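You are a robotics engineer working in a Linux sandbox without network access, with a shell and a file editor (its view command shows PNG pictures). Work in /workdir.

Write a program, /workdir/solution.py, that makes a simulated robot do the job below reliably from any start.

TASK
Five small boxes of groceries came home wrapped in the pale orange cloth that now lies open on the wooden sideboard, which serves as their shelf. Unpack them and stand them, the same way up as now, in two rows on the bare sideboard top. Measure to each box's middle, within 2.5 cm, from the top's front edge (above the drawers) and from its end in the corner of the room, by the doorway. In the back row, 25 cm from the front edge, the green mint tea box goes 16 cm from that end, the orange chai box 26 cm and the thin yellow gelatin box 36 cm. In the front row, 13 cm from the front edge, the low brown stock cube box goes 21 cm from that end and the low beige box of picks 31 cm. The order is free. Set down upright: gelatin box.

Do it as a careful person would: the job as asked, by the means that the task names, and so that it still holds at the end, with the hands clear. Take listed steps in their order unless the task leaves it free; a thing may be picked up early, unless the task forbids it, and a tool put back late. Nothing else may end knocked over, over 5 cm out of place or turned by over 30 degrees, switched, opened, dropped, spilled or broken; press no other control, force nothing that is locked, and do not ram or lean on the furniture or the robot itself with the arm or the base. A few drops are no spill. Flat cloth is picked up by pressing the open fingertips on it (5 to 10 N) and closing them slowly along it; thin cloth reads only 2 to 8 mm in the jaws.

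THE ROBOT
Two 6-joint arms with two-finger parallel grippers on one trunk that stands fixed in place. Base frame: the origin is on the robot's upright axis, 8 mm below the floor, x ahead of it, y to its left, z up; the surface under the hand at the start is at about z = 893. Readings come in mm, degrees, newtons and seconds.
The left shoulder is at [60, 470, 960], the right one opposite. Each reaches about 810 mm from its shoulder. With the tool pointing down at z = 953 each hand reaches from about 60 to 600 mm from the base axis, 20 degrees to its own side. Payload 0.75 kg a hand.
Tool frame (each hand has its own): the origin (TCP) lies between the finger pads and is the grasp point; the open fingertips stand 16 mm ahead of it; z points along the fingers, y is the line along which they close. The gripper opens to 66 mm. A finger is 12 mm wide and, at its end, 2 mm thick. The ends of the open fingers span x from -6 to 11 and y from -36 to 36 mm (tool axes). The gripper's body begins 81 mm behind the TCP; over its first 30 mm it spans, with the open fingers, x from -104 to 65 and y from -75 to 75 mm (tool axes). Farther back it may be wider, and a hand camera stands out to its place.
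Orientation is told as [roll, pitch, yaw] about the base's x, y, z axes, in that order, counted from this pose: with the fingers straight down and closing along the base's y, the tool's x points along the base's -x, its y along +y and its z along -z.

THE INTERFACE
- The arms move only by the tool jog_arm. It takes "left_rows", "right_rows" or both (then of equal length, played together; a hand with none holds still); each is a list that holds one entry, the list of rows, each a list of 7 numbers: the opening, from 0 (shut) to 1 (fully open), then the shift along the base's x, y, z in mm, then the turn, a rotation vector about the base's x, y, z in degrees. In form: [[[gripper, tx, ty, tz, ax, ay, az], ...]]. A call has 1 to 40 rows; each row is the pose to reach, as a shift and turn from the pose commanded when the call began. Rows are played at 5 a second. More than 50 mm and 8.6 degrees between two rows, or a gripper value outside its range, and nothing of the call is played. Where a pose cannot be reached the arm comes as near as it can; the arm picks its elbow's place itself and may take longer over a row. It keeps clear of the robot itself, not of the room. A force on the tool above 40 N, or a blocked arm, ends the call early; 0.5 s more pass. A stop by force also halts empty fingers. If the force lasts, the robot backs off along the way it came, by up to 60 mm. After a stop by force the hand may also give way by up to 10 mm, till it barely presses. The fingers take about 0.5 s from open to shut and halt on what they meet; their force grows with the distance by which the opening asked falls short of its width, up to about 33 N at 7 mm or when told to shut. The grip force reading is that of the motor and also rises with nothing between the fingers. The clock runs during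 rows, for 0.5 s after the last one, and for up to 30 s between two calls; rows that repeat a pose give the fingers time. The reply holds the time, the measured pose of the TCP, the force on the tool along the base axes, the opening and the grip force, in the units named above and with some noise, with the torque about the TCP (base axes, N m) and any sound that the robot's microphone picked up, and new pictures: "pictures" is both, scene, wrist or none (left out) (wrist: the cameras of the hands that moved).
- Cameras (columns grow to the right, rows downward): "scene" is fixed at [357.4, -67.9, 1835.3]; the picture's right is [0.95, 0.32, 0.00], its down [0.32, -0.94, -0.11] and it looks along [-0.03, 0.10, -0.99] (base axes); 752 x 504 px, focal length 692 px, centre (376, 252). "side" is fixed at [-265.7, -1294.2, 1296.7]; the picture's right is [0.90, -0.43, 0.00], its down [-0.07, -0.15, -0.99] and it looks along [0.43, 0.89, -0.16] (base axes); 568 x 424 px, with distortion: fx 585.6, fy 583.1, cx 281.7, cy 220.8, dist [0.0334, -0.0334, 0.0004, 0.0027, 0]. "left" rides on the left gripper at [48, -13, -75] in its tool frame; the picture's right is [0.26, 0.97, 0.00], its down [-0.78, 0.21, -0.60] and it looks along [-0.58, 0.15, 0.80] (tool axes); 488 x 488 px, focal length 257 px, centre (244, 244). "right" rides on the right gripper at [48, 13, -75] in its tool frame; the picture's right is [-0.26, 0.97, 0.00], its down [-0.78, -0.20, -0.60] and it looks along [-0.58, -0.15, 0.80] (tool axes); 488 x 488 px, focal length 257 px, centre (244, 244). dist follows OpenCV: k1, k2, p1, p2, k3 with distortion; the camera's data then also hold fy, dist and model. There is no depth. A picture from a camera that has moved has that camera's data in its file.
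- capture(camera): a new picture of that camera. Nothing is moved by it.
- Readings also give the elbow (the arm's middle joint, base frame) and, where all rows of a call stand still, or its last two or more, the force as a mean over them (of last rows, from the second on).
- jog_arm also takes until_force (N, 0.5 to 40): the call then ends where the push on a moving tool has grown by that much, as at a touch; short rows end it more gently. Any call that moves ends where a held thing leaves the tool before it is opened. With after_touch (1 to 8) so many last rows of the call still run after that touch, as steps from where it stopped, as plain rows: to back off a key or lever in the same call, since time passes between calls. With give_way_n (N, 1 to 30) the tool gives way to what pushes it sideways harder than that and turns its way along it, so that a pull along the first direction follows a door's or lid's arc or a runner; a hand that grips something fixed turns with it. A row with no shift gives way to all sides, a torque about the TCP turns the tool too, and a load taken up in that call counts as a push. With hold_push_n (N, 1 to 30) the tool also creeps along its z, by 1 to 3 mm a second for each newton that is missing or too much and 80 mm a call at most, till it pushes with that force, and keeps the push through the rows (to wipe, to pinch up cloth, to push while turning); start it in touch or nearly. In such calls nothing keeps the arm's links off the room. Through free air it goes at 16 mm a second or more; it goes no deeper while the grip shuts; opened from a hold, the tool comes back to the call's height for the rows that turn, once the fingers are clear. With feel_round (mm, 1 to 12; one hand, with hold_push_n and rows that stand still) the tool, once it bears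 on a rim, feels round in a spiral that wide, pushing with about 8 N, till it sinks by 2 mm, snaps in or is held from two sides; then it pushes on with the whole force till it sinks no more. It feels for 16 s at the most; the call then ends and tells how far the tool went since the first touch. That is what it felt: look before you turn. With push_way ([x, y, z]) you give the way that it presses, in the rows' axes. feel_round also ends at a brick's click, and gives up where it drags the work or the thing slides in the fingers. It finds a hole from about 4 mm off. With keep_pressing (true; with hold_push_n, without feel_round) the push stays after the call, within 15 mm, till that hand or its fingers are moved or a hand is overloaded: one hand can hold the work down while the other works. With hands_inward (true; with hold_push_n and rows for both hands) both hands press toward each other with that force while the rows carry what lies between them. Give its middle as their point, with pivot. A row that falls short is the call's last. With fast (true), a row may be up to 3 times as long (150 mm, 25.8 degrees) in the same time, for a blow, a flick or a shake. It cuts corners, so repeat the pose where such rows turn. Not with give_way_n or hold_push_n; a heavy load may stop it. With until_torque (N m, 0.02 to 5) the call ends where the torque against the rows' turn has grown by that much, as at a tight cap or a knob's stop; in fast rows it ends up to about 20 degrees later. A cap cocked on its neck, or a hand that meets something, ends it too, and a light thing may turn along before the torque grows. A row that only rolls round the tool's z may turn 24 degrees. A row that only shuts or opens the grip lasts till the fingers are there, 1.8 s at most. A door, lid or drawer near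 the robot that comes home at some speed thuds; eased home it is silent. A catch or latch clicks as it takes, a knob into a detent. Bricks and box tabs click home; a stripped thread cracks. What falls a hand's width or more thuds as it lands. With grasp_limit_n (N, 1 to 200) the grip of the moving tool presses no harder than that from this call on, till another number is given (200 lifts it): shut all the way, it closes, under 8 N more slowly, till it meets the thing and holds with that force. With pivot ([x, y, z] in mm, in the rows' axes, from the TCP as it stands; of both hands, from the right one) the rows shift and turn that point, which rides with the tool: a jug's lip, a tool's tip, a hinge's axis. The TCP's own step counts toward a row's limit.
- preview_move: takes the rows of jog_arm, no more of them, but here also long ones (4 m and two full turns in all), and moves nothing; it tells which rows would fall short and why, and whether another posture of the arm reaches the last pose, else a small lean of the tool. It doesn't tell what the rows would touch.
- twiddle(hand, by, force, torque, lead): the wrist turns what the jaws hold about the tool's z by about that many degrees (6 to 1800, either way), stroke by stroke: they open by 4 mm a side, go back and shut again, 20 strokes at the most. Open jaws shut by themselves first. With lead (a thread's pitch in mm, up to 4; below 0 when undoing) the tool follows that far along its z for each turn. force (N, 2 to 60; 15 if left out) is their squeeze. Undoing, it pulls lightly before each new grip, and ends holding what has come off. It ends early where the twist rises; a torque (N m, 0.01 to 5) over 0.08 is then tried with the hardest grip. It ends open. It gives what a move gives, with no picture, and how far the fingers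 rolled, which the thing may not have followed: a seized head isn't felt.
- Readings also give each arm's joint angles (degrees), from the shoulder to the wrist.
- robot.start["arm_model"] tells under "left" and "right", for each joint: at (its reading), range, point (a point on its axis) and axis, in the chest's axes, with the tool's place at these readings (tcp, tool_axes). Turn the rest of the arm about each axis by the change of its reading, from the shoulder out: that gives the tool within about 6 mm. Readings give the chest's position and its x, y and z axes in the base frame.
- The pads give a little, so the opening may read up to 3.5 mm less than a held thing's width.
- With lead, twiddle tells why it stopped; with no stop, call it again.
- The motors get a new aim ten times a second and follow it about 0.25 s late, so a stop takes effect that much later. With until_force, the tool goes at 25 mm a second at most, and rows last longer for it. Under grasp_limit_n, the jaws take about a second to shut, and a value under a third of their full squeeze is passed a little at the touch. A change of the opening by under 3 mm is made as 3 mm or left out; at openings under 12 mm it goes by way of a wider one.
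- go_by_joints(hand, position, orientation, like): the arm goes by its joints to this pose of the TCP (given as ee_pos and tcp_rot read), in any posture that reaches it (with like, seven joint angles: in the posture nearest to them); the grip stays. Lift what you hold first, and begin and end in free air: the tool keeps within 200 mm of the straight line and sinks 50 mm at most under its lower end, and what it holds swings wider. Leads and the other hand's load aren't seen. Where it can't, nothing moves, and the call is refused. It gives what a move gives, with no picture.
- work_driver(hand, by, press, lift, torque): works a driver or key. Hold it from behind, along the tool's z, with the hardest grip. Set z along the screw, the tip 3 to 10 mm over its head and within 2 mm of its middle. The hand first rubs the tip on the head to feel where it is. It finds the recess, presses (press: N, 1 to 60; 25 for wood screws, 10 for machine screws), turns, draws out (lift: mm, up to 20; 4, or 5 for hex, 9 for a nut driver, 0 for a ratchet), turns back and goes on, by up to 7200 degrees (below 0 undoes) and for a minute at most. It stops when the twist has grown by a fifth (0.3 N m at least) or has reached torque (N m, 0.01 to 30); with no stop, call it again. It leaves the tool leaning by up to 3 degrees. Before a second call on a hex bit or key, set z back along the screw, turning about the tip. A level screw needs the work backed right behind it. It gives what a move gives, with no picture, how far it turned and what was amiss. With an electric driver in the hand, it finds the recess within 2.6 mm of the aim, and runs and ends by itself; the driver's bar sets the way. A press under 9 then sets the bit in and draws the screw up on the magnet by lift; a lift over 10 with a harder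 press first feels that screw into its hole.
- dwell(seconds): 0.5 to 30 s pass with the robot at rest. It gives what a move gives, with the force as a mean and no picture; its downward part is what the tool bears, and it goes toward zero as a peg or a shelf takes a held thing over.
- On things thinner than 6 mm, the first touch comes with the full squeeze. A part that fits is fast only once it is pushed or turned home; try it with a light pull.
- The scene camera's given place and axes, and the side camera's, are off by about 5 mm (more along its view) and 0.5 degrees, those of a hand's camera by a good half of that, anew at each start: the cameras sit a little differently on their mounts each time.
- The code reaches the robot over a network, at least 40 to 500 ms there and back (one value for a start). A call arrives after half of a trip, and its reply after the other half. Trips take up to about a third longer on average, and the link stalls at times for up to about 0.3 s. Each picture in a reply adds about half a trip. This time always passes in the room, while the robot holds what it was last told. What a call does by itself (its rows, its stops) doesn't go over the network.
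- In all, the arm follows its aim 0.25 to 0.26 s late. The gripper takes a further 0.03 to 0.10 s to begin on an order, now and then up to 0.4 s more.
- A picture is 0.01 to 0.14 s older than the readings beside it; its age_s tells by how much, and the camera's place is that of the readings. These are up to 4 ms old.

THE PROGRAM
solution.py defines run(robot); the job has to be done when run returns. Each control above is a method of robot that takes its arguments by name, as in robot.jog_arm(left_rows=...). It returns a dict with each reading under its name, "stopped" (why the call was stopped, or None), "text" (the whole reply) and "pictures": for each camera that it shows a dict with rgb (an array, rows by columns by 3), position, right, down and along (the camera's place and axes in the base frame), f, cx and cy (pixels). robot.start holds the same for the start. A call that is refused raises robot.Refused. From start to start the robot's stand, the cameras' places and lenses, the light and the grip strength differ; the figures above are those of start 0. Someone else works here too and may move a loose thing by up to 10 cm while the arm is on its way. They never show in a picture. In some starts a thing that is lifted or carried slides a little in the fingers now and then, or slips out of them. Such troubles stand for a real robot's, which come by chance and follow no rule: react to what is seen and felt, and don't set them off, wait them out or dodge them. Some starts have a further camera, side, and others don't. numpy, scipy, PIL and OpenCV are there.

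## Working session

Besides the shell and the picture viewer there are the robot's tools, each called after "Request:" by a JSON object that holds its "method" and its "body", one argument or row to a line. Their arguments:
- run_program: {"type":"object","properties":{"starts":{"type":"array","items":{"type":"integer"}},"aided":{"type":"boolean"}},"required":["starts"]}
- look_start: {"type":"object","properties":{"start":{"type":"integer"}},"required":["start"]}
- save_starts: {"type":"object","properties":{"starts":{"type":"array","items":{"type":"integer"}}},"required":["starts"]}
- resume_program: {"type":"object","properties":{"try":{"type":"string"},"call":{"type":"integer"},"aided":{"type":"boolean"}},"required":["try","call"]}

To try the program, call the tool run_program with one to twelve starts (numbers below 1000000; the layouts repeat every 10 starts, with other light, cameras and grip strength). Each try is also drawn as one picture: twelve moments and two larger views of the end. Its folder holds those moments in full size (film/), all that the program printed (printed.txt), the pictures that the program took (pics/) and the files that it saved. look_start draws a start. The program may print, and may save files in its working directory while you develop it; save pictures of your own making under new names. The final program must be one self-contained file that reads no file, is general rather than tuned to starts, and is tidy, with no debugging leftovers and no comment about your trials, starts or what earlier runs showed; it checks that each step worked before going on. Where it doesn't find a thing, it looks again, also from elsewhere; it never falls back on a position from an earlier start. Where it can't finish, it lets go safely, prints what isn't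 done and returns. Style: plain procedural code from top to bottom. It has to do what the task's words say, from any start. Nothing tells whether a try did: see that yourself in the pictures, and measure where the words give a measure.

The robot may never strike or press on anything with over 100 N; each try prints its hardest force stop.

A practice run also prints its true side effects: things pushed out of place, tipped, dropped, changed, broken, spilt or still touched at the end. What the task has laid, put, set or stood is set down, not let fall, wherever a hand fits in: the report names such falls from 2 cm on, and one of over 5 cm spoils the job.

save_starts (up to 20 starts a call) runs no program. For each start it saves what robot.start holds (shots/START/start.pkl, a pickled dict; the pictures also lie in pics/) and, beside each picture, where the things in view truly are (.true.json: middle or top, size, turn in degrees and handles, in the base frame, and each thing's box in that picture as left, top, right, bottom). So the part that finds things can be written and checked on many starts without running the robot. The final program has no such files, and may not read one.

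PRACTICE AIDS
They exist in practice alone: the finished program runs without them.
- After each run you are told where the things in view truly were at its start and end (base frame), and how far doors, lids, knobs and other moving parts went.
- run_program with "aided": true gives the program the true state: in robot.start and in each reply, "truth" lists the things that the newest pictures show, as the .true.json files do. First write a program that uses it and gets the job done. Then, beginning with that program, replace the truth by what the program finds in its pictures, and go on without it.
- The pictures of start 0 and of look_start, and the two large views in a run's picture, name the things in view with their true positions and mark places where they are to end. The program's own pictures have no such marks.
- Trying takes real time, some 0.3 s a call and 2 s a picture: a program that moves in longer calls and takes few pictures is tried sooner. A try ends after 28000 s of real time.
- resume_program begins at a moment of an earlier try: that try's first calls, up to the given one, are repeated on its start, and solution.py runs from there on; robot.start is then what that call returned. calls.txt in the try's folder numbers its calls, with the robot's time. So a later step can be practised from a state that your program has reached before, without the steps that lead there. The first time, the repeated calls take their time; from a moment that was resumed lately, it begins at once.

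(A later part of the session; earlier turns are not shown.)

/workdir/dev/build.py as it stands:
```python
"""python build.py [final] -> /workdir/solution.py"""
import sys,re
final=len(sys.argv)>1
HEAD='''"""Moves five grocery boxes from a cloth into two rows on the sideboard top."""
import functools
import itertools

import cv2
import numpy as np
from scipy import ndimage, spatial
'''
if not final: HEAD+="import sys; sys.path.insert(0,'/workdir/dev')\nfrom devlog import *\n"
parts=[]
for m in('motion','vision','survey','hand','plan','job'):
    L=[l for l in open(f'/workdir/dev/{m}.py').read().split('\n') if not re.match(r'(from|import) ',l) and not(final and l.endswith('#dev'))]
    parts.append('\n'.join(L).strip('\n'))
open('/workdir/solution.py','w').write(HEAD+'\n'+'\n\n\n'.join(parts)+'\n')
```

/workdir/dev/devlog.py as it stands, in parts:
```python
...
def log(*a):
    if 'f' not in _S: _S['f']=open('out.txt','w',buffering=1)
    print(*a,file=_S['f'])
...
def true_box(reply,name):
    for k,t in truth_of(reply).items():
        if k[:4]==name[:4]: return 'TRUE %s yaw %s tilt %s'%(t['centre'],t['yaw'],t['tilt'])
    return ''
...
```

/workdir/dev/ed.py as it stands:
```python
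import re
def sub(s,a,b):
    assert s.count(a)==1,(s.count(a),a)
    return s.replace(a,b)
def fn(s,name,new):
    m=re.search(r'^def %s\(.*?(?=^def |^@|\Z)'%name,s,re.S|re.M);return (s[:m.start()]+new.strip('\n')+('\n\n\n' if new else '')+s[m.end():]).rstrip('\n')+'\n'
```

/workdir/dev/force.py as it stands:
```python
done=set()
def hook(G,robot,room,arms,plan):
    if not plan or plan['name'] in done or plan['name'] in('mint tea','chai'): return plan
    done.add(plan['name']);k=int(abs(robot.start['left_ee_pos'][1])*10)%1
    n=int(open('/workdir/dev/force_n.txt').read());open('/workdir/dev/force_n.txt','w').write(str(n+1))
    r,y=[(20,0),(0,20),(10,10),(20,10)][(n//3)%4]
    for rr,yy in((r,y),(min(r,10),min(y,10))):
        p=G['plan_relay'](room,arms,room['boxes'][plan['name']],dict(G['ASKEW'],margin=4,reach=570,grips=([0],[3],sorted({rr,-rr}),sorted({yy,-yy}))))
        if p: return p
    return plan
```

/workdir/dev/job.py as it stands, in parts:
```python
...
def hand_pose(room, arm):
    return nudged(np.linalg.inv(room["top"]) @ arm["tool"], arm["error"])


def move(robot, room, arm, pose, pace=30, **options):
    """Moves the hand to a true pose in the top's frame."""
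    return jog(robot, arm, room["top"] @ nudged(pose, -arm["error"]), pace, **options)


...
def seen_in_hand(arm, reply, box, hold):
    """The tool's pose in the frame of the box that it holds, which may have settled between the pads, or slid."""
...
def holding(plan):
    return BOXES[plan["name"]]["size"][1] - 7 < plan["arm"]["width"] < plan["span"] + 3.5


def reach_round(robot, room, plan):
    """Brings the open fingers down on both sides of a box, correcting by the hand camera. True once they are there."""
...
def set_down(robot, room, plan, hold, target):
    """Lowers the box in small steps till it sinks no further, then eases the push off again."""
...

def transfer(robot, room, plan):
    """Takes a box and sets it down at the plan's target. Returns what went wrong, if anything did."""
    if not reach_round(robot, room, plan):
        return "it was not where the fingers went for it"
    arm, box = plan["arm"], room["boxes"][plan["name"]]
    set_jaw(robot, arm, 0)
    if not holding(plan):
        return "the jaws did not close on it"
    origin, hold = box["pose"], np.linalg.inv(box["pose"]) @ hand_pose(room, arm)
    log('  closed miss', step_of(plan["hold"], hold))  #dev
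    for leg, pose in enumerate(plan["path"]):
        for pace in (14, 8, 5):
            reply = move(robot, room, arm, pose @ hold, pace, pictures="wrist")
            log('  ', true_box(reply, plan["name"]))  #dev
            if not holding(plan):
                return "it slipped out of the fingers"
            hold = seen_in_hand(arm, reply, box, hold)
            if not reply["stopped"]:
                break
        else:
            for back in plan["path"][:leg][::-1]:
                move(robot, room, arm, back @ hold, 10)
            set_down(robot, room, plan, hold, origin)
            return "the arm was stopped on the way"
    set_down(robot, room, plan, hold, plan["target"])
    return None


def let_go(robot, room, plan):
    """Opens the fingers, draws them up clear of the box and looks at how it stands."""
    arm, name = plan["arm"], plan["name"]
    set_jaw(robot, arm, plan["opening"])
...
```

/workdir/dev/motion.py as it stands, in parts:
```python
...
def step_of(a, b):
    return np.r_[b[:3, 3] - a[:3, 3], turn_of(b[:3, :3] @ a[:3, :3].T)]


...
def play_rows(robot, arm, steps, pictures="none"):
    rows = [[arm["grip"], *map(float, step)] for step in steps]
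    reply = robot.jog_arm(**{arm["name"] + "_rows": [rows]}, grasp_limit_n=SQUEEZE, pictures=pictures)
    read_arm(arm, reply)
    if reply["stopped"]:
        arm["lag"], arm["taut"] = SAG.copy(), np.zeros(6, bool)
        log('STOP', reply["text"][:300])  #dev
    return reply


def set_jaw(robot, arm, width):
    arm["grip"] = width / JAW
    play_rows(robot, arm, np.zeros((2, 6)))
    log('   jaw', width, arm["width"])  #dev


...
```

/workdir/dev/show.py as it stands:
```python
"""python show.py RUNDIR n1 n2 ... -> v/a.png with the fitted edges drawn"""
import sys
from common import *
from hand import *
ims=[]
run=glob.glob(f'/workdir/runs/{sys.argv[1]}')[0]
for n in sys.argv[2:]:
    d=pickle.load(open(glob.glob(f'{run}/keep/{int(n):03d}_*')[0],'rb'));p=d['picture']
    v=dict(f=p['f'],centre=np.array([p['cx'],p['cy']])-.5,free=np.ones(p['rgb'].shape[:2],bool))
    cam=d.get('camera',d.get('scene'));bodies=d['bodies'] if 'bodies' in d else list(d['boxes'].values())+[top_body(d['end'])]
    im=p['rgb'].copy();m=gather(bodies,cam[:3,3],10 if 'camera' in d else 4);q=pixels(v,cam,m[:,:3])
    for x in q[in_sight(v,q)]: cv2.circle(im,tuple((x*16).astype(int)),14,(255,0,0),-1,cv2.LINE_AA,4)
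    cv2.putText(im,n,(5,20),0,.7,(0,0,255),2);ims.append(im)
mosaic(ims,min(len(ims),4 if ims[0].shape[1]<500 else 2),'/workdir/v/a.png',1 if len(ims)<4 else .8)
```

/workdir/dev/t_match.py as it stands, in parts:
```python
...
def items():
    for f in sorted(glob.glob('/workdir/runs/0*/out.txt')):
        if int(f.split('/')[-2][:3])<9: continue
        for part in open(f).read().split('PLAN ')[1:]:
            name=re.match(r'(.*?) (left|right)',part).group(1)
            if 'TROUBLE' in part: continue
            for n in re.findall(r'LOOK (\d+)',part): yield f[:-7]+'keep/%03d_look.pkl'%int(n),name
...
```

Request:
{"method": "run_program", "body": {
  "starts": [20,23,27,28],
  "aided": true
}}

```text
start 20: the program ran to its end; ended at 373 s after 141 calls; force stops 0; side effects: none; picture: runs/013_start20/film.png
truly, at the start (base frame, mm): mint tea box middle [394.0, 25.0, 928.0], turned 84.0 degrees; sideboard top top [446.0, -184.0, 893.0], turned -96.0 degrees; chai box middle [380.0, -115.0, 928.0], turned 84.0 degrees; gelatin box middle [513.0, 12.0, 938.0], turned 84.0 degrees; stock cubes box middle [499.0, -127.0, 913.0], turned 84.0 degrees; picks box middle [456.0, -52.0, 913.0], turned 84.0 degrees; microfibre cloth middle [456.0, -52.0, 896.0], its own corners [[558.0, -161.0, 896.0], [567.0, 43.0, 897.0], [361.0, 52.0, 896.0], [352.0, -152.0, 896.0]], 100% lying open; batteries drawer middle [404.0, -72.0, 760.0], slid to 0.0 (shut 0.0, open 260.0); matches drawer middle [425.0, 142.0, 760.0], slid to 0.0 (shut 0.0, open 260.0); key dish middle [429.0, -353.0, 911.0], turned 84.0 degrees; tealights drawer middle [446.0, 356.0, 760.0], slid to 0.0 (shut 0.0, open 260.0); bulbs drawer middle [382.0, -285.0, 760.0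], slid to 0.0 (shut 0.0, open 260.0)
truly, at the end (base frame, mm): mint tea box middle [571.0, 317.0, 923.0], turned 84.0 degrees; sideboard top top [446.0, -184.0, 893.0], turned -96.0 degrees; chai box middle [558.0, 219.0, 923.0], turned 84.0 degrees; gelatin box middle [549.0, 116.0, 933.0], turned 85.0 degrees; stock cubes box middle [446.0, 280.0, 908.0], turned 85.0 degrees; picks box middle [437.0, 178.0, 908.0], turned 85.0 degrees; key dish middle [429.0, -353.0, 911.0], turned 84.0 degrees; microfibre cloth middle [456.0, -52.0, 896.0], its own corners [[558.0, -161.0, 896.0], [567.0, 43.0, 897.0], [361.0, 52.0, 898.0], [352.0, -152.0, 897.0]], 100% lying open; bulbs drawer middle [382.0, -285.0, 760.0], slid to 0.0 (shut 0.0, open 260.0)
truly, parts that move: batteries drawer slides from 0 (shut) to 260 (open) mm: 0 at the start, 0 to 0 on the way, 0 at the end; matches drawer slides from 0 (shut) to 260 (open) mm: 0 at the start, 0 to 0 on the way, 0 at the end; tealights drawer slides from 0 (shut) to 260 (open) mm: 0 at the start, 0 to 0 on the way, 0 at the end; bulbs drawer slides from 0 (shut) to 260 (open) mm: 0 at the start, 0 to 0 on the way, 0 at the end; stamps drawer slides from 0 (shut) to 260 (open) mm: 0 at the start, 0 to 0 on the way, 0 at the end; pegs drawer slides from 0 (shut) to 260 (open) mm: 0 at the start, 0 to 0 on the way, 0 at the end; keys drawer slides from 0 (shut) to 260 (open) mm: 0 at the start, 0 to 0 on the way, 0 at the end; air fryer temperature dial turns from 0 (shut) to 270 (open) degrees: 0 at the start, 0 to 0 on the way, 0 at the end

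start 23: the program ran to its end; ended at 365 s after 139 calls; force stops 0; side effects: none; picture: runs/013_start23/film.png
truly, at the start (base frame, mm): mint tea box middle [418.0, 63.0, 923.0], turned 93.0 degrees; sideboard top top [500.0, -135.0, 888.0], turned -87.0 degrees; chai box middle [424.0, -77.0, 923.0], turned 93.0 degrees; gelatin box middle [538.0, 68.0, 933.0], turned 93.0 degrees; stock cubes box middle [544.0, -71.0, 908.0], turned 93.0 degrees; picks box middle [491.0, -4.0, 908.0], turned 93.0 degrees; microfibre cloth middle [491.0, -4.0, 891.0], its own corners [[608.0, -96.0, 891.0], [586.0, 107.0, 892.0], [381.0, 86.0, 891.0], [403.0, -118.0, 891.0]], 100% lying open; batteries drawer middle [441.0, -31.0, 754.0], slid to 0.0 (shut 0.0, open 260.0); key dish middle [508.0, -305.0, 906.0], turned 93.0 degrees; bulbs drawer middle [452.0, -245.0, 754.0], slid to 0.0 (shut 0.0, open 260.0); matches drawer middle [431.0, 184.0, 754.0], slid to 0.0 (shut 0.0, open 260.0); tealights drawer middle [421.0, 398.0, 754.0], slid to 0.0 (shut 0.0, open 260.0)
truly, at the end (base frame, mm): mint tea box middle [545.0, 375.0, 918.0], turned 93.0 degrees; sideboard top top [500.0, -135.0, 888.0], turned -87.0 degrees; chai box middle [550.0, 275.0, 918.0], turned 93.0 degrees; gelatin box middle [553.0, 176.0, 928.0], turned 92.0 degrees; stock cubes box middle [429.0, 323.0, 903.0], turned 93.0 degrees; picks box middle [435.0, 221.0, 903.0], turned 93.0 degrees; key dish middle [508.0, -305.0, 906.0], turned 93.0 degrees; air fryer temperature dial middle [355.0, -608.0, 1119.0], turned to 0.0 degrees (shut 0.0, open 270.0)
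truly, parts that move: batteries drawer slides from 0 (shut) to 260 (open) mm: 0 at the start, 0 to 0 on the way, 0 at the end; bulbs drawer slides from 0 (shut) to 260 (open) mm: 0 at the start, 0 to 0 on the way, 0 at the end; matches drawer slides from 0 (shut) to 260 (open) mm: 0 at the start, 0 to 0 on the way, 0 at the end; tealights drawer slides from 0 (shut) to 260 (open) mm: 0 at the start, 0 to 0 on the way, 0 at the end; stamps drawer slides from 0 (shut) to 260 (open) mm: 0 at the start, 0 to 0 on the way, 0 at the end; pegs drawer slides from 0 (shut) to 260 (open) mm: 0 at the start, 0 to 0 on the way, 0 at the end; keys drawer slides from 0 (shut) to 260 (open) mm: 0 at the start, 0 to 0 on the way, 0 at the end; air fryer temperature dial turns from 0 (shut) to 270 (open) degrees: 0 at the start, 0 to 0 on the way, 0 at the end

start 27: the program ran to its end; ended at 368 s after 131 calls; force stops 0; side effects: none; picture: runs/013_start27/film.png
truly, at the start (base frame, mm): mint tea box middle [381.0, 112.0, 916.0], turned 96.0 degrees; sideboard top top [475.0, -82.0, 881.0], turned -84.0 degrees; chai box middle [396.0, -28.0, 916.0], turned 96.0 degrees; gelatin box middle [501.0, 124.0, 925.0], turned 96.0 degrees; stock cubes box middle [515.0, -15.0, 901.0], turned 96.0 degrees; picks box middle [458.0, 49.0, 901.0], turned 96.0 degrees; air fryer temperature dial middle [358.0, -562.0, 1111.0], turned to 0.0 degrees (shut 0.0, open 270.0); air fryer timer dial middle [367.0, -651.0, 1111.0], turned to 0.0 degrees (shut 0.0, open 270.0); air fryer basket middle [431.0, -599.0, 969.0], slid to 0.0 (shut 0.0, open 195.0); air fryer middle [511.0, -591.0, 1036.0], turned -84.0 degrees; key dish middle [493.0, -251.0, 899.0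], turned 96.0 degrees; microfibre cloth middle [458.0, 49.0, 883.0], its own corners [[580.0, -37.0, 884.0], [547.0, 165.0, 885.0], [343.0, 132.0, 883.0], [377.0, -70.0, 883.0]], 100% lying open; matches drawer middle [388.0, 233.0, 747.0], slid to 0.0 (shut 0.0, open 260.0); tealights drawer middle [365.0, 446.0, 747.0], slid to 0.0 (shut 0.0, open 260.0); air fryer plug middle [682.0, -341.0, 1046.0], turned -84.0 degrees; pencils drawer middle [456.0, -408.0, 747.0], slid to 0.0 (shut 0.0, open 260.0)
truly, at the end (base frame, mm): mint tea box middle [493.0, 430.0, 911.0], turned 95.0 degrees; sideboard top top [475.0, -82.0, 881.0], turned -84.0 degrees; chai box middle [503.0, 332.0, 911.0], turned 96.0 degrees; gelatin box middle [513.0, 232.0, 921.0], turned 96.0 degrees; stock cubes box middle [377.0, 369.0, 896.0], turned 96.0 degrees; picks box middle [390.0, 270.0, 896.0], turned 97.0 degrees; air fryer temperature dial middle [358.0, -562.0, 1111.0], turned to 0.0 degrees (shut 0.0, open 270.0); key dish middle [493.0, -251.0, 899.0], turned 96.0 degrees; microfibre cloth middle [458.0, 49.0, 883.0], its own corners [[580.0, -37.0, 884.0], [547.0, 165.0, 885.0], [343.0, 132.0, 885.0], [377.0, -70.0, 884.0]], 100% lying open; matches drawer middle [388.0, 233.0, 747.0], slid to 0.0 (shut 0.0, open 260.0)
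truly, parts that move: air fryer temperature dial turns from 0 (shut) to 270 (open) degrees: 0 at the start, 0 to 0 on the way, 0 at the end; air fryer timer dial turns from 0 (shut) to 270 (open) degrees: 0 at the start, 0 to 0 on the way, 0 at the end; air fryer basket slides from 0 (shut) to 195 (open) mm: 0 at the start, 0 to 0 on the way, 0 at the end; matches drawer slides from 0 (shut) to 260 (open) mm: 0 at the start, 0 to 0 on the way, 0 at the end; tealights drawer slides from 0 (shut) to 260 (open) mm: 0 at the start, 0 to 0 on the way, 0 at the end; pencils drawer slides from 0 (shut) to 260 (open) mm: 0 at the start, 0 to 0 on the way, 0 at the end; batteries drawer slides from 0 (shut) to 260 (open) mm: 0 at the start, 0 to 0 on the way, 0 at the end; bulbs drawer slides from 0 (shut) to 260 (open) mm: 0 at the start, 0 to 0 on the way, 0 at the end
stock cube box: it slipped out of the fingers; looking again

start 28: the program ran to its end; ended at 352 s after 122 calls; force stops 0; side effects: none; picture: runs/013_start28/film.png
truly, at the start (base frame, mm): mint tea box middle [374.0, 94.0, 922.0], turned 93.0 degrees; sideboard top top [456.0, -105.0, 887.0], turned -87.0 degrees; chai box middle [381.0, -46.0, 922.0], turned 93.0 degrees; gelatin box middle [494.0, 99.0, 932.0], turned 93.0 degrees; stock cubes box middle [500.0, -41.0, 907.0], turned 93.0 degrees; picks box middle [447.0, 27.0, 907.0], turned 93.0 degrees; air fryer temperature dial middle [311.0, -577.0, 1117.0], turned to 0.0 degrees (shut 0.0, open 270.0); air fryer middle [463.0, -615.0, 1042.0], turned -87.0 degrees; air fryer basket middle [383.0, -619.0, 975.0], slid to 0.0 (shut 0.0, open 195.0); microfibre cloth middle [447.0, 27.0, 890.0], its own corners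 [[564.0, -66.0, 890.0], [542.0, 138.0, 891.0], [337.0, 116.0, 890.0], [359.0, -87.0, 890.0]], 100% lying open; key dish middle [464.0, -275.0, 905.0], turned 93.0 degrees; air fryer plug middle [648.0, -376.0, 1052.0], turned -87.0 degrees; matches drawer middle [387.0, 214.0, 753.0], slid to 0.0 (shut 0.0, open 260.0); tealights drawer middle [377.0, 429.0, 753.0], slid to 0.0 (shut 0.0, open 260.0); air fryer cord middle [635.0, -459.0, 916.0]; pencils drawer middle [418.0, -429.0, 753.0], slid to 0.0 (shut 0.0, open 260.0)
truly, at the end (base frame, mm): mint tea box middle [504.0, 411.0, 917.0], turned 93.0 degrees; sideboard top top [456.0, -105.0, 887.0], turned -87.0 degrees; chai box middle [510.0, 314.0, 917.0], turned 94.0 degrees; gelatin box middle [513.0, 209.0, 927.0], turned 93.0 degrees; stock cubes box middle [386.0, 356.0, 902.0], turned 93.0 degrees; picks box middle [393.0, 253.0, 902.0], turned 93.0 degrees; air fryer temperature dial middle [311.0, -577.0, 1117.0], turned to 0.0 degrees (shut 0.0, open 270.0); key dish middle [464.0, -275.0, 905.0], turned 93.0 degrees; microfibre cloth middle [447.0, 27.0, 890.0], its own corners [[563.0, -66.0, 890.0], [542.0, 137.0, 891.0], [337.0, 116.0, 891.0], [359.0, -87.0, 891.0]], 100% lying open; matches drawer middle [387.0, 214.0, 753.0], slid to 0.0 (shut 0.0, open 260.0); bulbs drawer middle [408.0, -214.0, 753.0], slid to 0.0 (shut 0.0, open 260.0)
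truly, parts that move: air fryer temperature dial turns from 0 (shut) to 270 (open) degrees: 0 at the start, 0 to 0 on the way, 0 at the end; air fryer basket slides from 0 (shut) to 195 (open) mm: 0 at the start, 0 to 0 on the way, 0 at the end; matches drawer slides from 0 (shut) to 260 (open) mm: 0 at the start, 0 to 0 on the way, 0 at the end; tealights drawer slides from 0 (shut) to 260 (open) mm: 0 at the start, 0 to 0 on the way, 0 at the end; pencils drawer slides from 0 (shut) to 260 (open) mm: 0 at the start, 0 to 0 on the way, 0 at the end; bulbs drawer slides from 0 (shut) to 260 (open) mm: 0 at the start, 0 to 0 on the way, 0 at the end; batteries drawer slides from 0 (shut) to 260 (open) mm: 0 at the start, 0 to 0 on the way, 0 at the end; pegs drawer slides from 0 (shut) to 260 (open) mm: 0 at the start, 0 to 0 on the way, 0 at the end
```

```bash
cd /workdir/dev; rm force.py; python digest.py '013*' | cut -c1-210; cat ../runs/013*/out.txt | grep refit | awk '{print $2}' | sort | uniq -c | tr '\n' ' '; python - <<'E'
import glob,re
for f in sorted(glob.glob('/workdir/runs/013*/out.txt')):
    for p in open(f).read().split('PLAN ')[1:]:
        if ',3,' in p.split('\n')[0]:
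            print(p.split('[')[0],'jaw',re.findall(r'jaw 0 (.*)',p),'tilts',*re.findall(r'tilt (\d+)',p),'yaws',*re.findall(r'yaw (\d+)',p),re.findall(r'HELD.*slid (.*)',p)[:1])
E
```

```text
013_start20 9 moves F37 cha 0.56/0.56 sto 0.49/0.22 FINAL min(0,4) t0 cha(-1,1) t0 gel(1,3) t0 sto(0,3) t0 pic(1,5) t0
    chai right R40 m11  near [-1.7, 1.5, -1.3, -1.3, -0.1] g [-0.2  1.7 -1.7] c [ 1.   0.8 -1.5] held 0.7:0,-0° 0.7:0,-0° 0.7:2,-1° 0.7:-6,0° down [0.3, 0.6]
    stock cube left L0 m11  near [-0.2] g [ 1.1 -1.1 -2. ] c [ 1.5 -0.7 -4.8] held 0.6:0,-0° 0.6:4,5° 0.6:-1,-1° 0.6:-2,-0° down [0.1, 0.1]
    picks right R20 m4(0,3,-20,-10)  near [1.0] g [-1.6  0.3  0.5] c [-1.3  0.7 -1.3] held 0.6:8,0° 0.7:0,-0° 0.7:0,-0° 0.7:-0,-1° down [0.5, -0.0]
013_start23 9 moves F36 cha 0.59/0.56 sto 0.45/0.28 FINAL min(3,4) t0 cha(3,3) t0 gel(2,1) t0 sto(0,5) t0 pic(1,6) t0
    chai left L0 m11  near [-1.5, 2.0, -1.5, -1.0] g [ 1.2  1.6 -1.4] c [ 1.3  1.4 -1.5] held 0.7:0,-0° 0.8:-0,-0° 0.7:0,0° 0.7:0,0° 0.7:-1,1° down [-1.1, -1.7]
013_start27 9 moves F31 cha 0.55/0.55 sto 0.54/0.35 FINAL min(3,3) t0 cha(1,3) t0 gel(2,3) t0 sto(1,2) t0 pic(1,4) t0
    mint tea left L0 m11  near [-0.2] g [-0.7  0.4 -0.3] c [-0.8  0.3 -0.9] held 0.6:28,0° 0.7:0,-2° 0.8:0,0° 0.8:-1,0° down [-2.2, -2.9]
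    stock cube left L35 m4(0,3,-10,10)  near [-1.1] g [-1.7 -1.  -0.9] c [-3.5 -1.  -0.8] held 0.5:0,-0° down [] STOP time_s: 275.0 TROUBLE it slipped out of the fingers   NOT SEEN after letting go
013_start28 8 moves F32 cha 0.44/0.34 sto 0.54/0.42 FINAL min(-2,7) t0 cha(-5,8) t0 gel(0,5) t0 sto(-3,6) t0 pic(0,8) t0
    stock cube left L35 m4(0,3,-20,-10)  near [-0.7] g [-1.7 -0.9 -0.5] c [-3.7 -1.7  0.5] held 0.3:5,2° 0.4:2,-1° 0.5:1,1° 0.7:-1,-2° down [-0.6, -2.7]
    129 0       5 1      15 2       2 3       4 4 gelatin left L30 m4(0,3,-20,0)  jaw ['25.7'] tilts 0 0 0 0 12 2 0 0 1 yaws 84 84 84 84 81 84 85 85 84 ['[ 0.7  1.6 -0.  14.4 -0.4  2. ]']
stock cube right R35 m4(0,3,-10,-10)  jaw ['37.4'] tilts 0 0 0 0 3 1 1 1 0 0 0 yaws 84 84 84 84 81 83 84 84 83 83 83 ['[ 1.1  1.5 -0.5 -2.2 -0.7  2.6]']
picks right R20 m4(0,3,-20,-10)  jaw ['47.6'] tilts 0 0 0 5 1 1 1 1 yaws 84 84 84 80 85 85 85 86 ['[ 1.  -0.8  7.5 -4.2  0.4  4.3]']
gelatin left L20 m4(0,3,-20,0)  jaw ['25.8'] tilts 0 0 0 12 3 0 0 0 yaws 93 93 93 90 92 93 93 93 ['[-1.3  0.9 -1.  11.3  0.7  2.2]']
picks left L35 m4(0,3,-10,-10)  jaw ['43.4'] tilts 0 0 0 0 1 1 0 2 1 yaws 93 93 93 93 94 92 92 91 92 ['[ 1.5  4.7 -1.2  0.2 -0.3 -1.1]']
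stock cube right R15 m4(0,3,20,-10)  jaw ['39.2'] tilts 0 0 0 0 5 2 2 3 3 0 yaws 93 93 93 93 88 93 94 93 92 95 ['[-0.8  1.4  0.7  5.8 -0.5  6. ]']
gelatin left L20 m4(0,3,0,-20)  jaw ['25.2'] tilts 0 0 0 2 1 0 0 0 yaws 96 96 96 79 94 96 96 96 ['[-0.2 -3.6 -0.5 -1.2  1.1 16.8]']
picks left L20 m4(0,3,0,-20)  jaw ['43.2'] tilts 0 0 0 2 1 1 0 1 0 yaws 96 96 96 87 96 96 92 88 87 ['[-0.6 -1.4  0.8 -1.6  0.2  8.8]']
stock cube left L35 m4(0,3,-10,10)  jaw ['36.0'] tilts 0 0 0 1 0 0 yaws 96 96 96 100 105 105 ['[-0.3  2.3  0.   1.4 -0.1 -4.4]']
gelatin left L0 m4(0,3,-20,0)  jaw ['25.8'] tilts 0 0 0 12 2 1 1 1 0 yaws 93 93 93 93 93 94 94 93 93 ['[-0.5  0.8 -0.3  9.7  0.  -0.7]']
picks left L25 m4(0,3,0,-20)  jaw ['42.8'] tilts 0 0 0 1 1 1 1 1 0 yaws 93 93 93 86 92 93 92 85 85 ['[-1.2 -1.9 -0.2 -1.5  0.2  7.3]']
stock cube left L35 m4(0,3,-20,-10)  jaw ['41.1'] tilts 0 0 0 8 11 4 1 0 yaws 93 93 93 85 88 93 94 93 ['[6.  1.9 4.9 0.1 2.3 2.6]']
```

```bash
cd /workdir/dev; grep -A40 -m1 PLAN ../runs/013_start27/out.txt | grep -v "refit\|LOOK" | cut -c1-150 | sed -n 6,28p; grep -A24 STOP ../runs/013_start27/out.txt | cut -c1-170; python show.py 013_start27 4 5 6 8
```

```text
   jog left 7 miss [-0.3 -0.5  0.2  0.3  0.2  0.1] w 66.0 F [ 2.9 -2.7  6. ] q4 76 
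  grasp miss [-0.7  0.4 -0.3  0.1 -0.2  0.3] TRUE [381.0, 112.0, 916.0] yaw 96.0 tilt 0
   jaw 0 59.2
  closed miss [-0.8  0.3 -0.9  0.  -0.1  0.1]
   jog left 4 miss [-0.5  0.4  2.6 -0.4 -0.   0. ] w 59.5 F [ 0.2 -1.4 -6.8] q4 72 
   TRUE [382.0, 116.0, 916.0] yaw 98.0 tilt 0
  HELD 5 0.64 slid [-4.4 -0.  28.3  0.3  0.5 -1.2]
   jog left 27 miss [-0.2 -1.4 -2.1 -0.1  0.3  0.1] w 59.2 F [-16.2   0.7  -6.2] q4 84 
   TRUE [492.0, 428.0, 936.0] yaw 96.0 tilt 3
  HELD 6 0.74 slid [-0.2  0.1  0.2 -0.4 -1.5  0. ]
   jog left 6 miss [ 0.6 -0.3 -1.2 -0.1 -0.1 -0.2] w 59.2 F [1.7 0.6 5.3] q4 88 
  HELD 7 0.75 slid [ 0.1  0.   0.  -0.1  0.4 -0. ]
  down 1 [ 0.5 -0.3 -2.2  0.2  0.1 -0.2] TRUE [493.0, 430.0, 911.0] yaw 95.0 tilt 1
   jog left 3 miss [ 0.5 -0.6  1.7 -0.  -0.2  0.1] w 59.5 F [ 7.1 -1.4 11.1] q4 88 
  HELD 8 0.75 slid [ 0.1 -0.1 -1.4  0.2  0.4  0.2]
  down 6 [ 0.6 -0.4 -2.9  0.7 -0.2 -0.2] TRUE [493.0, 430.0, 911.0] yaw 95.0 tilt 0
   jaw 66.0 66.0
   jog left 7 miss [-0.9  1.1  2.2  0.4  0.1 -0.1] w 66.0 F [ 1.   1.2 -8.5] q4 83 
   jog left 3 miss [-0.9 -1.3 -0.  -0.3 -0.1 -0.2] w 66.0 F [ 0.5  0.8 -7.4] q4 78 
  left TRUE [493.0, 430.0, 911.0] yaw 95.0 tilt 0
   jog left 14 miss [ 1.6  3.4 -2.3  0.1  0.1  0.2] w 66.0 F [-1.6  9.8 -9.6] q4 102 
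SURVEY 10 end 545.8905675778971 unseen [] 
      gelatin [ 226.5 -469.1] 89 m0.86/0.00 
STOP time_s: 275.0
left_ee_pos: [411.8, -11.7, 946.5]
left_tcp_rot: [10.1, -34.9, -84.7]
left_force: [-1.6, 1.1, -1.4]
left_moment: [-0.16, -0.31, 0.07]
left_width: 17.3
left_finger_force: 0.0
left_joint angles: [50.6, 28.5, 0.0, 78.4, 15.6, 39.1, -40.1]
left_elbow: [183.7, 319.1, 1195.1]
right_ee_pos: [
   TRUE [484.0, -14.0, 901.0] yaw 105.0 tilt 0
TROUBLE it slipped out of the fingers
   jaw 51 51.3
   jog left 7 miss [ 0.4 -0.1 13.5 -0.9 -0.6 -0.2] w 51.3 F [ 11.7 -15.5  -0.1] q4 82 
   jog left 4 miss [-0.1 -0.5  1.1 -0.3  0.1  0.2] w 51.3 F [ 11.8 -13.9   0.6] q4 85 
  left TRUE [484.0, -14.0, 901.0] yaw 105.0 tilt 0
   refit 0 [-0.6 -0.7 -0.9 -0.7 -0.9 -1.1 -1.4 -1.1 -1.2]
  LOOK 63 err [ 7.2  4.2 -1.8 -0.3  0.2  0.3] gel 0.00/0 pic 0.00/0 min 0.00/0 sto 0.11/8 cha 0.00/0 top 0.71/1 score -0.6
  NOT SEEN after letting go
   jog left 12 miss [ 0.7  4.   5.8 -1.3 -0.6 -0. ] w 51.3 F [  4.2 -10.5   6.6] q4 101 
SURVEY 64 end 545.8905675778971 unseen [] 
      gelatin [ 249.9 -363.8] 89 m0.81/0.24 
      picks [ 131.6 -314. ] 91 m0.78/0.00 
      mint tea [ 251.2 -164. ] 89 m0.72/0.00 
      chai [ 251.2 -263.3] 90 m0.56/0.00 
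```

View /workdir/v/a.png

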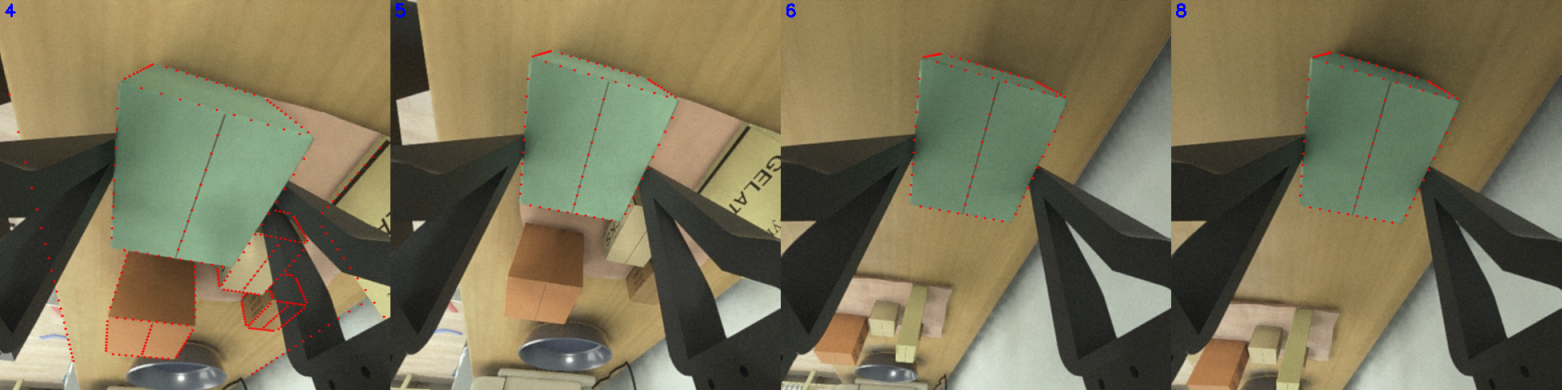

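```bash
cd /workdir/dev; grep -B28 -A5 TROUBLE ../runs/010_start26/out.txt | grep "jog\|stopped\|ee_pos" | cut -c1-200;  grep -B5 STOP ../runs/013_start27/out.txt | cut -c1-170
```

```text
   jog right 4 miss [-0.8 -0.3 -1.7 -0.   0.6  0. ] w 33.8 F [27.5 17.9 -1.7] q4 49 
   jog right 10 miss [18.5  0.7  5.3  0.3 -0.5 -0.1] w 4.6 F [-2.9 -1.5 -0.2] q4 80 stopped in row 8 (right hand): the held thing left the tool; the commanded pose is now the measured one
left_ee_pos: [131.0, 230.7, 1109.1]
right_ee_pos: [442.3, -37.6, 931.6]
stopped in row 8 (right hand): the held thing left the tool; the commanded pose is now the measured one 35
   jog right 8 miss [  2.   -1.5 -13.4  -0.9   1.1  -0.1] w 60.8 F [15.8 11.7 -2.7] q4 83 
   jog right 5 miss [-0.9 -0.1  0.7 -0.1 -0.3  0.1] w 60.8 F [15.   9.9 -0.7] q4 85 
   jaw 0 36.0
  closed miss [-3.5 -1.  -0.8  0.   0.5 -0.1]
   jog left 4 miss [ 0.5  4.1 -5.9  0.7  0.5 -0. ] w 36.0 F [ 1.  -0.1 -8. ] q4 50 
   TRUE [519.0, -10.0, 919.0] yaw 100.0 tilt 1
  HELD 62 0.52 slid [-0.3  2.3  0.   1.4 -0.1 -4.4]
STOP time_s: 275.0
```

```bash
cd /workdir/dev; python - <<'E'
from ed import *
s=open('motion.py').read()
s=sub(s,'SAG.copy(), np.zeros(6, bool)','np.zeros(6), np.zeros(6, bool)')
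s=sub(s,'reply["text"][:300]','reply["stopped"]')
open('motion.py','w').write(s)
s=open('job.py').read()
s=fn(s,'transfer','''
def transfer(robot, room, plan):
    """Takes a box and sets it down at the plan's target. Returns what went wrong, if anything did."""
    if not reach_round(robot, room, plan):
        return "it was not where the fingers went for it"
    arm, path, box = plan["arm"], plan["path"], room["boxes"][plan["name"]]
    set_jaw(robot, arm, 0)
    if not holding(plan):
        return "the jaws did not close on it"
    origin, hold = box["pose"], np.linalg.inv(box["pose"]) @ hand_pose(room, arm)
    log('  closed miss', step_of(plan["hold"], hold))  #dev
    for leg, pose in enumerate(path):
        for pace in (14, 8, 5):
            reply = move(robot, room, arm, pose @ hold, pace, pictures="wrist")
            log('  ', true_box(reply, plan["name"]))  #dev
            if not holding(plan):
                return "it slipped out of the fingers"
            before, hold = hold, seen_in_hand(arm, reply, box, hold)
            if not reply["stopped"]:
                break
        sunk = hold[2, 3] - before[2, 3]
        if reply["stopped"] or (leg == 0 and sunk > 10):
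            for back in path[:leg][::-1]:
                move(robot, room, arm, back @ hold, 10)
            set_down(robot, room, plan, hold, origin)
            return "the arm was stopped on the way" if reply["stopped"] else "it slid in the fingers as it was lifted"
        if sunk > 5 and pose is not path[-1]:
            move(robot, room, arm, pose @ hold, 8)
    set_down(robot, room, plan, hold, plan["target"])
    return None
''')
open('job.py','w').write(s)
E
cat > force.py <<'E'
S={}
def hook(G,robot,room,arms,plan):
    if not S:
        n=int(open('/workdir/dev/force_n.txt').read());open('/workdir/dev/force_n.txt','w').write(str(n+1))
        S['f']=G['find_boxes'];hide=['stock cube','chai'][n%2]
        G['find_boxes']=lambda room,view,camera:{k:b for k,b in S['f'](room,view,camera).items() if k!=hide or view['free'].shape[0]==view['free'].shape[1]}
        if n%2:
            sv=G['survey'];G['survey']=lambda robot,room,arms:sv(robot,room,arms[::-1])
    return plan
E
echo 0 > force_n.txt; python build.py
```

```text
(no output)
```

Request:
{"method": "run_program", "body": {
  "starts": [22,29],
  "aided": true
}}

```text
start 22: the program ran to its end; ended at 586 s after 176 calls; force stops 0; side effects: none; picture: runs/014_start22/film.png
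truly, at the start (base frame, mm): mint tea box middle [376.0, 85.0, 923.0], turned 92.0 degrees; sideboard top top [456.0, -114.0, 888.0], turned -88.0 degrees; chai box middle [381.0, -55.0, 923.0], turned 92.0 degrees; gelatin box middle [496.0, 90.0, 933.0], turned 92.0 degrees; stock cubes box middle [501.0, -50.0, 908.0], turned 92.0 degrees; picks box middle [448.0, 18.0, 908.0], turned 92.0 degrees; microfibre cloth middle [448.0, 18.0, 891.0], its own corners [[564.0, -76.0, 891.0], [544.0, 128.0, 892.0], [339.0, 108.0, 891.0], [359.0, -95.0, 891.0]], 100% lying open; batteries drawer middle [399.0, -9.0, 754.0], slid to 0.0 (shut 0.0, open 260.0); key dish middle [462.0, -284.0, 906.0], turned 92.0 degrees; bulbs drawer middle [407.0, -223.0, 754.0], slid to 0.0 (shut 0.0, open 260.0); matches drawer middle [391.0, 206.0, 754.0], slid to 0.0 (shut 0.0, open 260.0); tealights drawer middle [383.0, 420.0, 754.0], slid to 0.0 (shut 0.0, open 260.0)
truly, at the end (base frame, mm): mint tea box middle [509.0, 404.0, 918.0], turned 92.0 degrees; sideboard top top [456.0, -114.0, 888.0], turned -88.0 degrees; chai box middle [513.0, 302.0, 918.0], turned 92.0 degrees; gelatin box middle [516.0, 204.0, 928.0], turned 92.0 degrees; stock cubes box middle [391.0, 350.0, 903.0], turned 92.0 degrees; picks box middle [394.0, 249.0, 903.0], turned 91.0 degrees; key dish middle [462.0, -284.0, 906.0], turned 92.0 degrees; microfibre cloth middle [448.0, 18.0, 891.0], its own corners [[564.0, -76.0, 891.0], [544.0, 127.0, 892.0], [339.0, 108.0, 892.0], [359.0, -95.0, 892.0]], 100% lying open; matches drawer middle [391.0, 206.0, 754.0], slid to 0.0 (shut 0.0, open 260.0); bulbs drawer middle [407.0, -223.0, 754.0], slid to 0.0 (shut 0.0, open 260.0)
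truly, parts that move: batteries drawer slides from 0 (shut) to 260 (open) mm: 0 at the start, 0 to 0 on the way, 0 at the end; bulbs drawer slides from 0 (shut) to 260 (open) mm: 0 at the start, 0 to 0 on the way, 0 at the end; matches drawer slides from 0 (shut) to 260 (open) mm: 0 at the start, 0 to 0 on the way, 0 at the end; tealights drawer slides from 0 (shut) to 260 (open) mm: 0 at the start, 0 to 0 on the way, 0 at the end; pegs drawer slides from 0 (shut) to 260 (open) mm: 0 at the start, 0 to 0 on the way, 0 at the end; stamps drawer slides from 0 (shut) to 260 (open) mm: 0 at the start, 0 to 0 on the way, 0 at the end; air fryer basket slides from 0 (shut) to 195 (open) mm: 0 at the start, 0 to 0 on the way, 0 at the end; air fryer temperature dial turns from 0 (shut) to 270 (open) degrees: 0 at the start, 0 to 0 on the way, 0 at the end

start 29: the program ran to its end; ended at 567 s after 166 calls; force stops 0; side effects: none; picture: runs/014_start29/film.png
truly, at the start (base frame, mm): mint tea box middle [370.0, 75.0, 924.0], turned 94.0 degrees; sideboard top top [457.0, -121.0, 889.0], turned -86.0 degrees; chai box middle [380.0, -65.0, 924.0], turned 94.0 degrees; gelatin box middle [489.0, 84.0, 934.0], turned 94.0 degrees; stock cubes box middle [500.0, -56.0, 909.0], turned 94.0 degrees; picks box middle [445.0, 10.0, 909.0], turned 94.0 degrees; air fryer temperature dial middle [327.0, -598.0, 1119.0], turned to 0.0 degrees (shut 0.0, open 270.0); air fryer middle [479.0, -631.0, 1044.0], turned -86.0 degrees; air fryer basket middle [399.0, -637.0, 977.0], slid to 0.0 (shut 0.0, open 195.0); tealights drawer middle [363.0, 410.0, 755.0], slid to 0.0 (shut 0.0, open 260.0); key dish middle [470.0, -291.0, 907.0], turned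 94.0 degrees; matches drawer middle [380.0, 196.0, 755.0], slid to 0.0 (shut 0.0, open 260.0); air fryer plug middle [657.0, -387.0, 1054.0], turned -86.0 degrees; microfibre cloth middle [445.0, 10.0, 891.0], its own corners [[564.0, -79.0, 892.0], [536.0, 123.0, 893.0], [332.0, 96.0, 891.0], [360.0, -106.0, 891.0]], 100% lying open; air fryer cord middle [647.0, -470.0, 918.0]; pencils drawer middle [429.0, -446.0, 755.0], slid to 0.0 (shut 0.0, open 260.0)
truly, at the end (base frame, mm): mint tea box middle [484.0, 392.0, 919.0], turned 94.0 degrees; sideboard top top [457.0, -121.0, 889.0], turned -86.0 degrees; chai box middle [494.0, 293.0, 919.0], turned 94.0 degrees; gelatin box middle [500.0, 192.0, 929.0], turned 93.0 degrees; stock cubes box middle [370.0, 335.0, 904.0], turned 94.0 degrees; picks box middle [377.0, 234.0, 904.0], turned 94.0 degrees; key dish middle [470.0, -291.0, 907.0], turned 94.0 degrees; air fryer temperature dial middle [327.0, -598.0, 1119.0], turned to 0.0 degrees (shut 0.0, open 270.0); matches drawer middle [380.0, 196.0, 755.0], slid to 0.0 (shut 0.0, open 260.0); microfibre cloth middle [438.0, 10.0, 892.0], its own corners [[560.0, -77.0, 892.0], [527.0, 124.0, 893.0], [324.0, 93.0, 893.0], [356.0, -106.0, 893.0]], 100% lying open
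truly, parts that move: air fryer temperature dial turns from 0 (shut) to 270 (open) degrees: 0 at the start, 0 to 0 on the way, 0 at the end; air fryer basket slides from 0 (shut) to 195 (open) mm: 0 at the start, 0 to 0 on the way, 0 at the end; tealights drawer slides from 0 (shut) to 260 (open) mm: 0 at the start, 0 to 0 on the way, 0 at the end; matches drawer slides from 0 (shut) to 260 (open) mm: 0 at the start, 0 to 0 on the way, 0 at the end; pencils drawer slides from 0 (shut) to 260 (open) mm: 0 at the start, 0 to 0 on the way, 0 at the end; bulbs drawer slides from 0 (shut) to 260 (open) mm: 0 at the start, 0 to 0 on the way, 0 at the end; batteries drawer slides from 0 (shut) to 260 (open) mm: 0 at the start, 0 to 0 on the way, 0 at the end; pegs drawer slides from 0 (shut) to 260 (open) mm: 0 at the start, 0 to 0 on the way, 0 at the end
```

```bash
cd /workdir/dev; mv force.py force_search.py; for s in 22 29; do grep "SEARCH\|PLAN\|TROUBLE\|FINAL\|STOP" ../runs/014_start$s/out.txt | sed 's/ \[ *[0-9].*//' | awk '/SEARCH/{printf "S(%s,%d) ",$2,gsub(/,/,",")+1;next}{print}' | cut -c1-200; done
```

```text
S(True,5) PLAN mint tea left L0 m11
S(True,5) PLAN gelatin left L20 m11
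S(True,5) PLAN chai left L25 m11
S(True,4) S(True,4) S(True,5) PLAN chai left L0 m11
S(True,4) S(True,4) S(True,4) S(True,4) S(True,4) S(True,5) PLAN picks left L20 m11
S(True,4) S(True,4) S(True,4) S(True,4) S(True,4) S(True,5) PLAN stock cube right R30 m11
S(True,4) S(True,4) S(True,4) S(True,4) S(True,4) S(True,5) PLAN stock cube left L15 m11
S(True,4) S(True,4) S(True,4) S(True,4) S(True,4) S(True,5) FINAL min(-5,3) t0 cha(-3,3) t0 gel(-5,3) t0 sto(-5,3) t0 pic(-4,3) t0
PLAN mint tea left L0 m11
S(True,4) S(True,4) S(True,4) S(True,4) S(True,5) PLAN gelatin left L15 m11
S(True,4) S(True,4) S(True,4) S(True,4) S(True,5) PLAN chai left L25 m11
S(True,4) S(True,4) S(True,4) S(True,4) S(True,5) PLAN chai left L0 m11
S(True,4) S(True,4) S(True,4) S(True,4) S(True,5) PLAN stock cube right R20 m11
S(True,4) S(True,5) PLAN stock cube left L0 m11
S(True,5) PLAN picks left L15 m11
S(True,5) FINAL min(0,-4) t0 cha(0,-1) t0 gel(1,-2) t0 sto(0,-2) t0 pic(0,-2) t0
```

```bash
cd /workdir/dev; grep -h PLAN ../runs/014_start2[29]/out.txt | grep "chai\|stock" | cut -c1-150; python digest.py '014_start29' v | sed 's/SEARCH.*//' | cut -c1-200; n=$(grep -B1 SEARCH ../runs/014_start22/out.txt | grep LOOK | awk '{print $2}' | tail -12 | head -6; grep -B1 SEARCH ../runs/014_start22/out.txt | grep LOOK | awk '{print $2}' | tail -6); python show.py 014_start22 $n
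```

```text
PLAN chai left L25 m11 [ 105.9 -612.2   58.3] [  80.  -383.7   55. ]
PLAN chai left L0 m11 [  83.6 -381.6   57.7] [  83.6 -260.    57.7] [ 250. -260.   55.]
PLAN stock cube right R30 m11 [ 227.7 -612.6   43.5] [ 120.  -563.7   45. ]
PLAN stock cube left L15 m11 [ 116.8 -561.7   71.2] [ 130. -210.   67.]
PLAN chai left L25 m11 [ 108.4 -610.2   59.5] [  80.  -392.1   55. ]
PLAN chai left L0 m11 [  78.1 -392.6   56.4] [  78.1 -260.    56.4] [ 250. -260.   55.]
PLAN stock cube right R20 m11 [ 229.6 -610.5   42.9] [ 229.6 -630.5   42.9] [ 100.  -630.5   42.9] [ 100.  -532.1   45. ]
PLAN stock cube left L0 m11 [ 100.4 -530.    43.1] [ 130. -210.   40.]
014_start29 7 moves F36 cha 0.55/0.35 sto 0.48/0.37 MISSED7 FINAL min(0,-4) t0 cha(0,-1) t0 gel(1,-2) t0 sto(0,-2) t0 pic(0,-2) t0
    mint tea left L0 m11  near [0.5] g [ 0.   1.5 -1.4] c [-0.4  1.  -2.3] held 0.7:1,-0° 0.7:0,0° 0.7:-0,-0° 0.7:-1,-1° down [-1.0, -1.9]   
    gelatin left L15 m11  near [0.0] g [0.2 0.8 1.1] c [-0.1  1.2 -3.5] held 0.6:0,-0° 0.6:0,-0° 0.6:-0,-0° 0.6:-4,1° down [1.6, -0.2]   
    chai left L25 m11  near [1.5, -0.9] g [-0.6  1.3  0.6] c [-1.6  0.3  0.4] held 0.6:0,-0° 0.6:0,0° 0.6:-0,1° 0.6:-2,0° down [0.2, 0.1]   
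    chai left L0 m11  near [1.6, 0.8] g [-0.6  0.2  0.1] c [-0.8 -0.  -0.3] held 0.6:-0,-0° 0.6:-0,0° 0.6:-0,-0° 0.6:-0,-0° 0.6:-2,0° down [0.5, 0.4]   
    stock cube right R20 m11  near [2.1] g [0.5 0.2 1.3] c [-0.4  0.4 -4.1] held 0.6:-1,-1° 0.6:0,0° 0.7:0,1° 0.7:-0,-1° 0.6:0,1° 0.6:-0,-1° 0.7:-4,-1° down [-0.1, -3.2, -2.9]   
    stock cube left L0 m11  near [1.3] g [-0.5  0.1 -3.3] c [ 0.2 -0.8 -5.4] held 0.5:2,-1° 0.6:-1,2° 0.6:0,-2° 0.6:-2,0° down [-1.3, -1.5]   
    picks left L15 m11  near [1.9] g [ 0.  -0.4  3. ] c [-0.2  0.2 -3.1] held 0.6:0,-0° 0.6:0,-0° 0.7:-0,-1° 0.7:-2,0° down [0.1, 0.3]   
```

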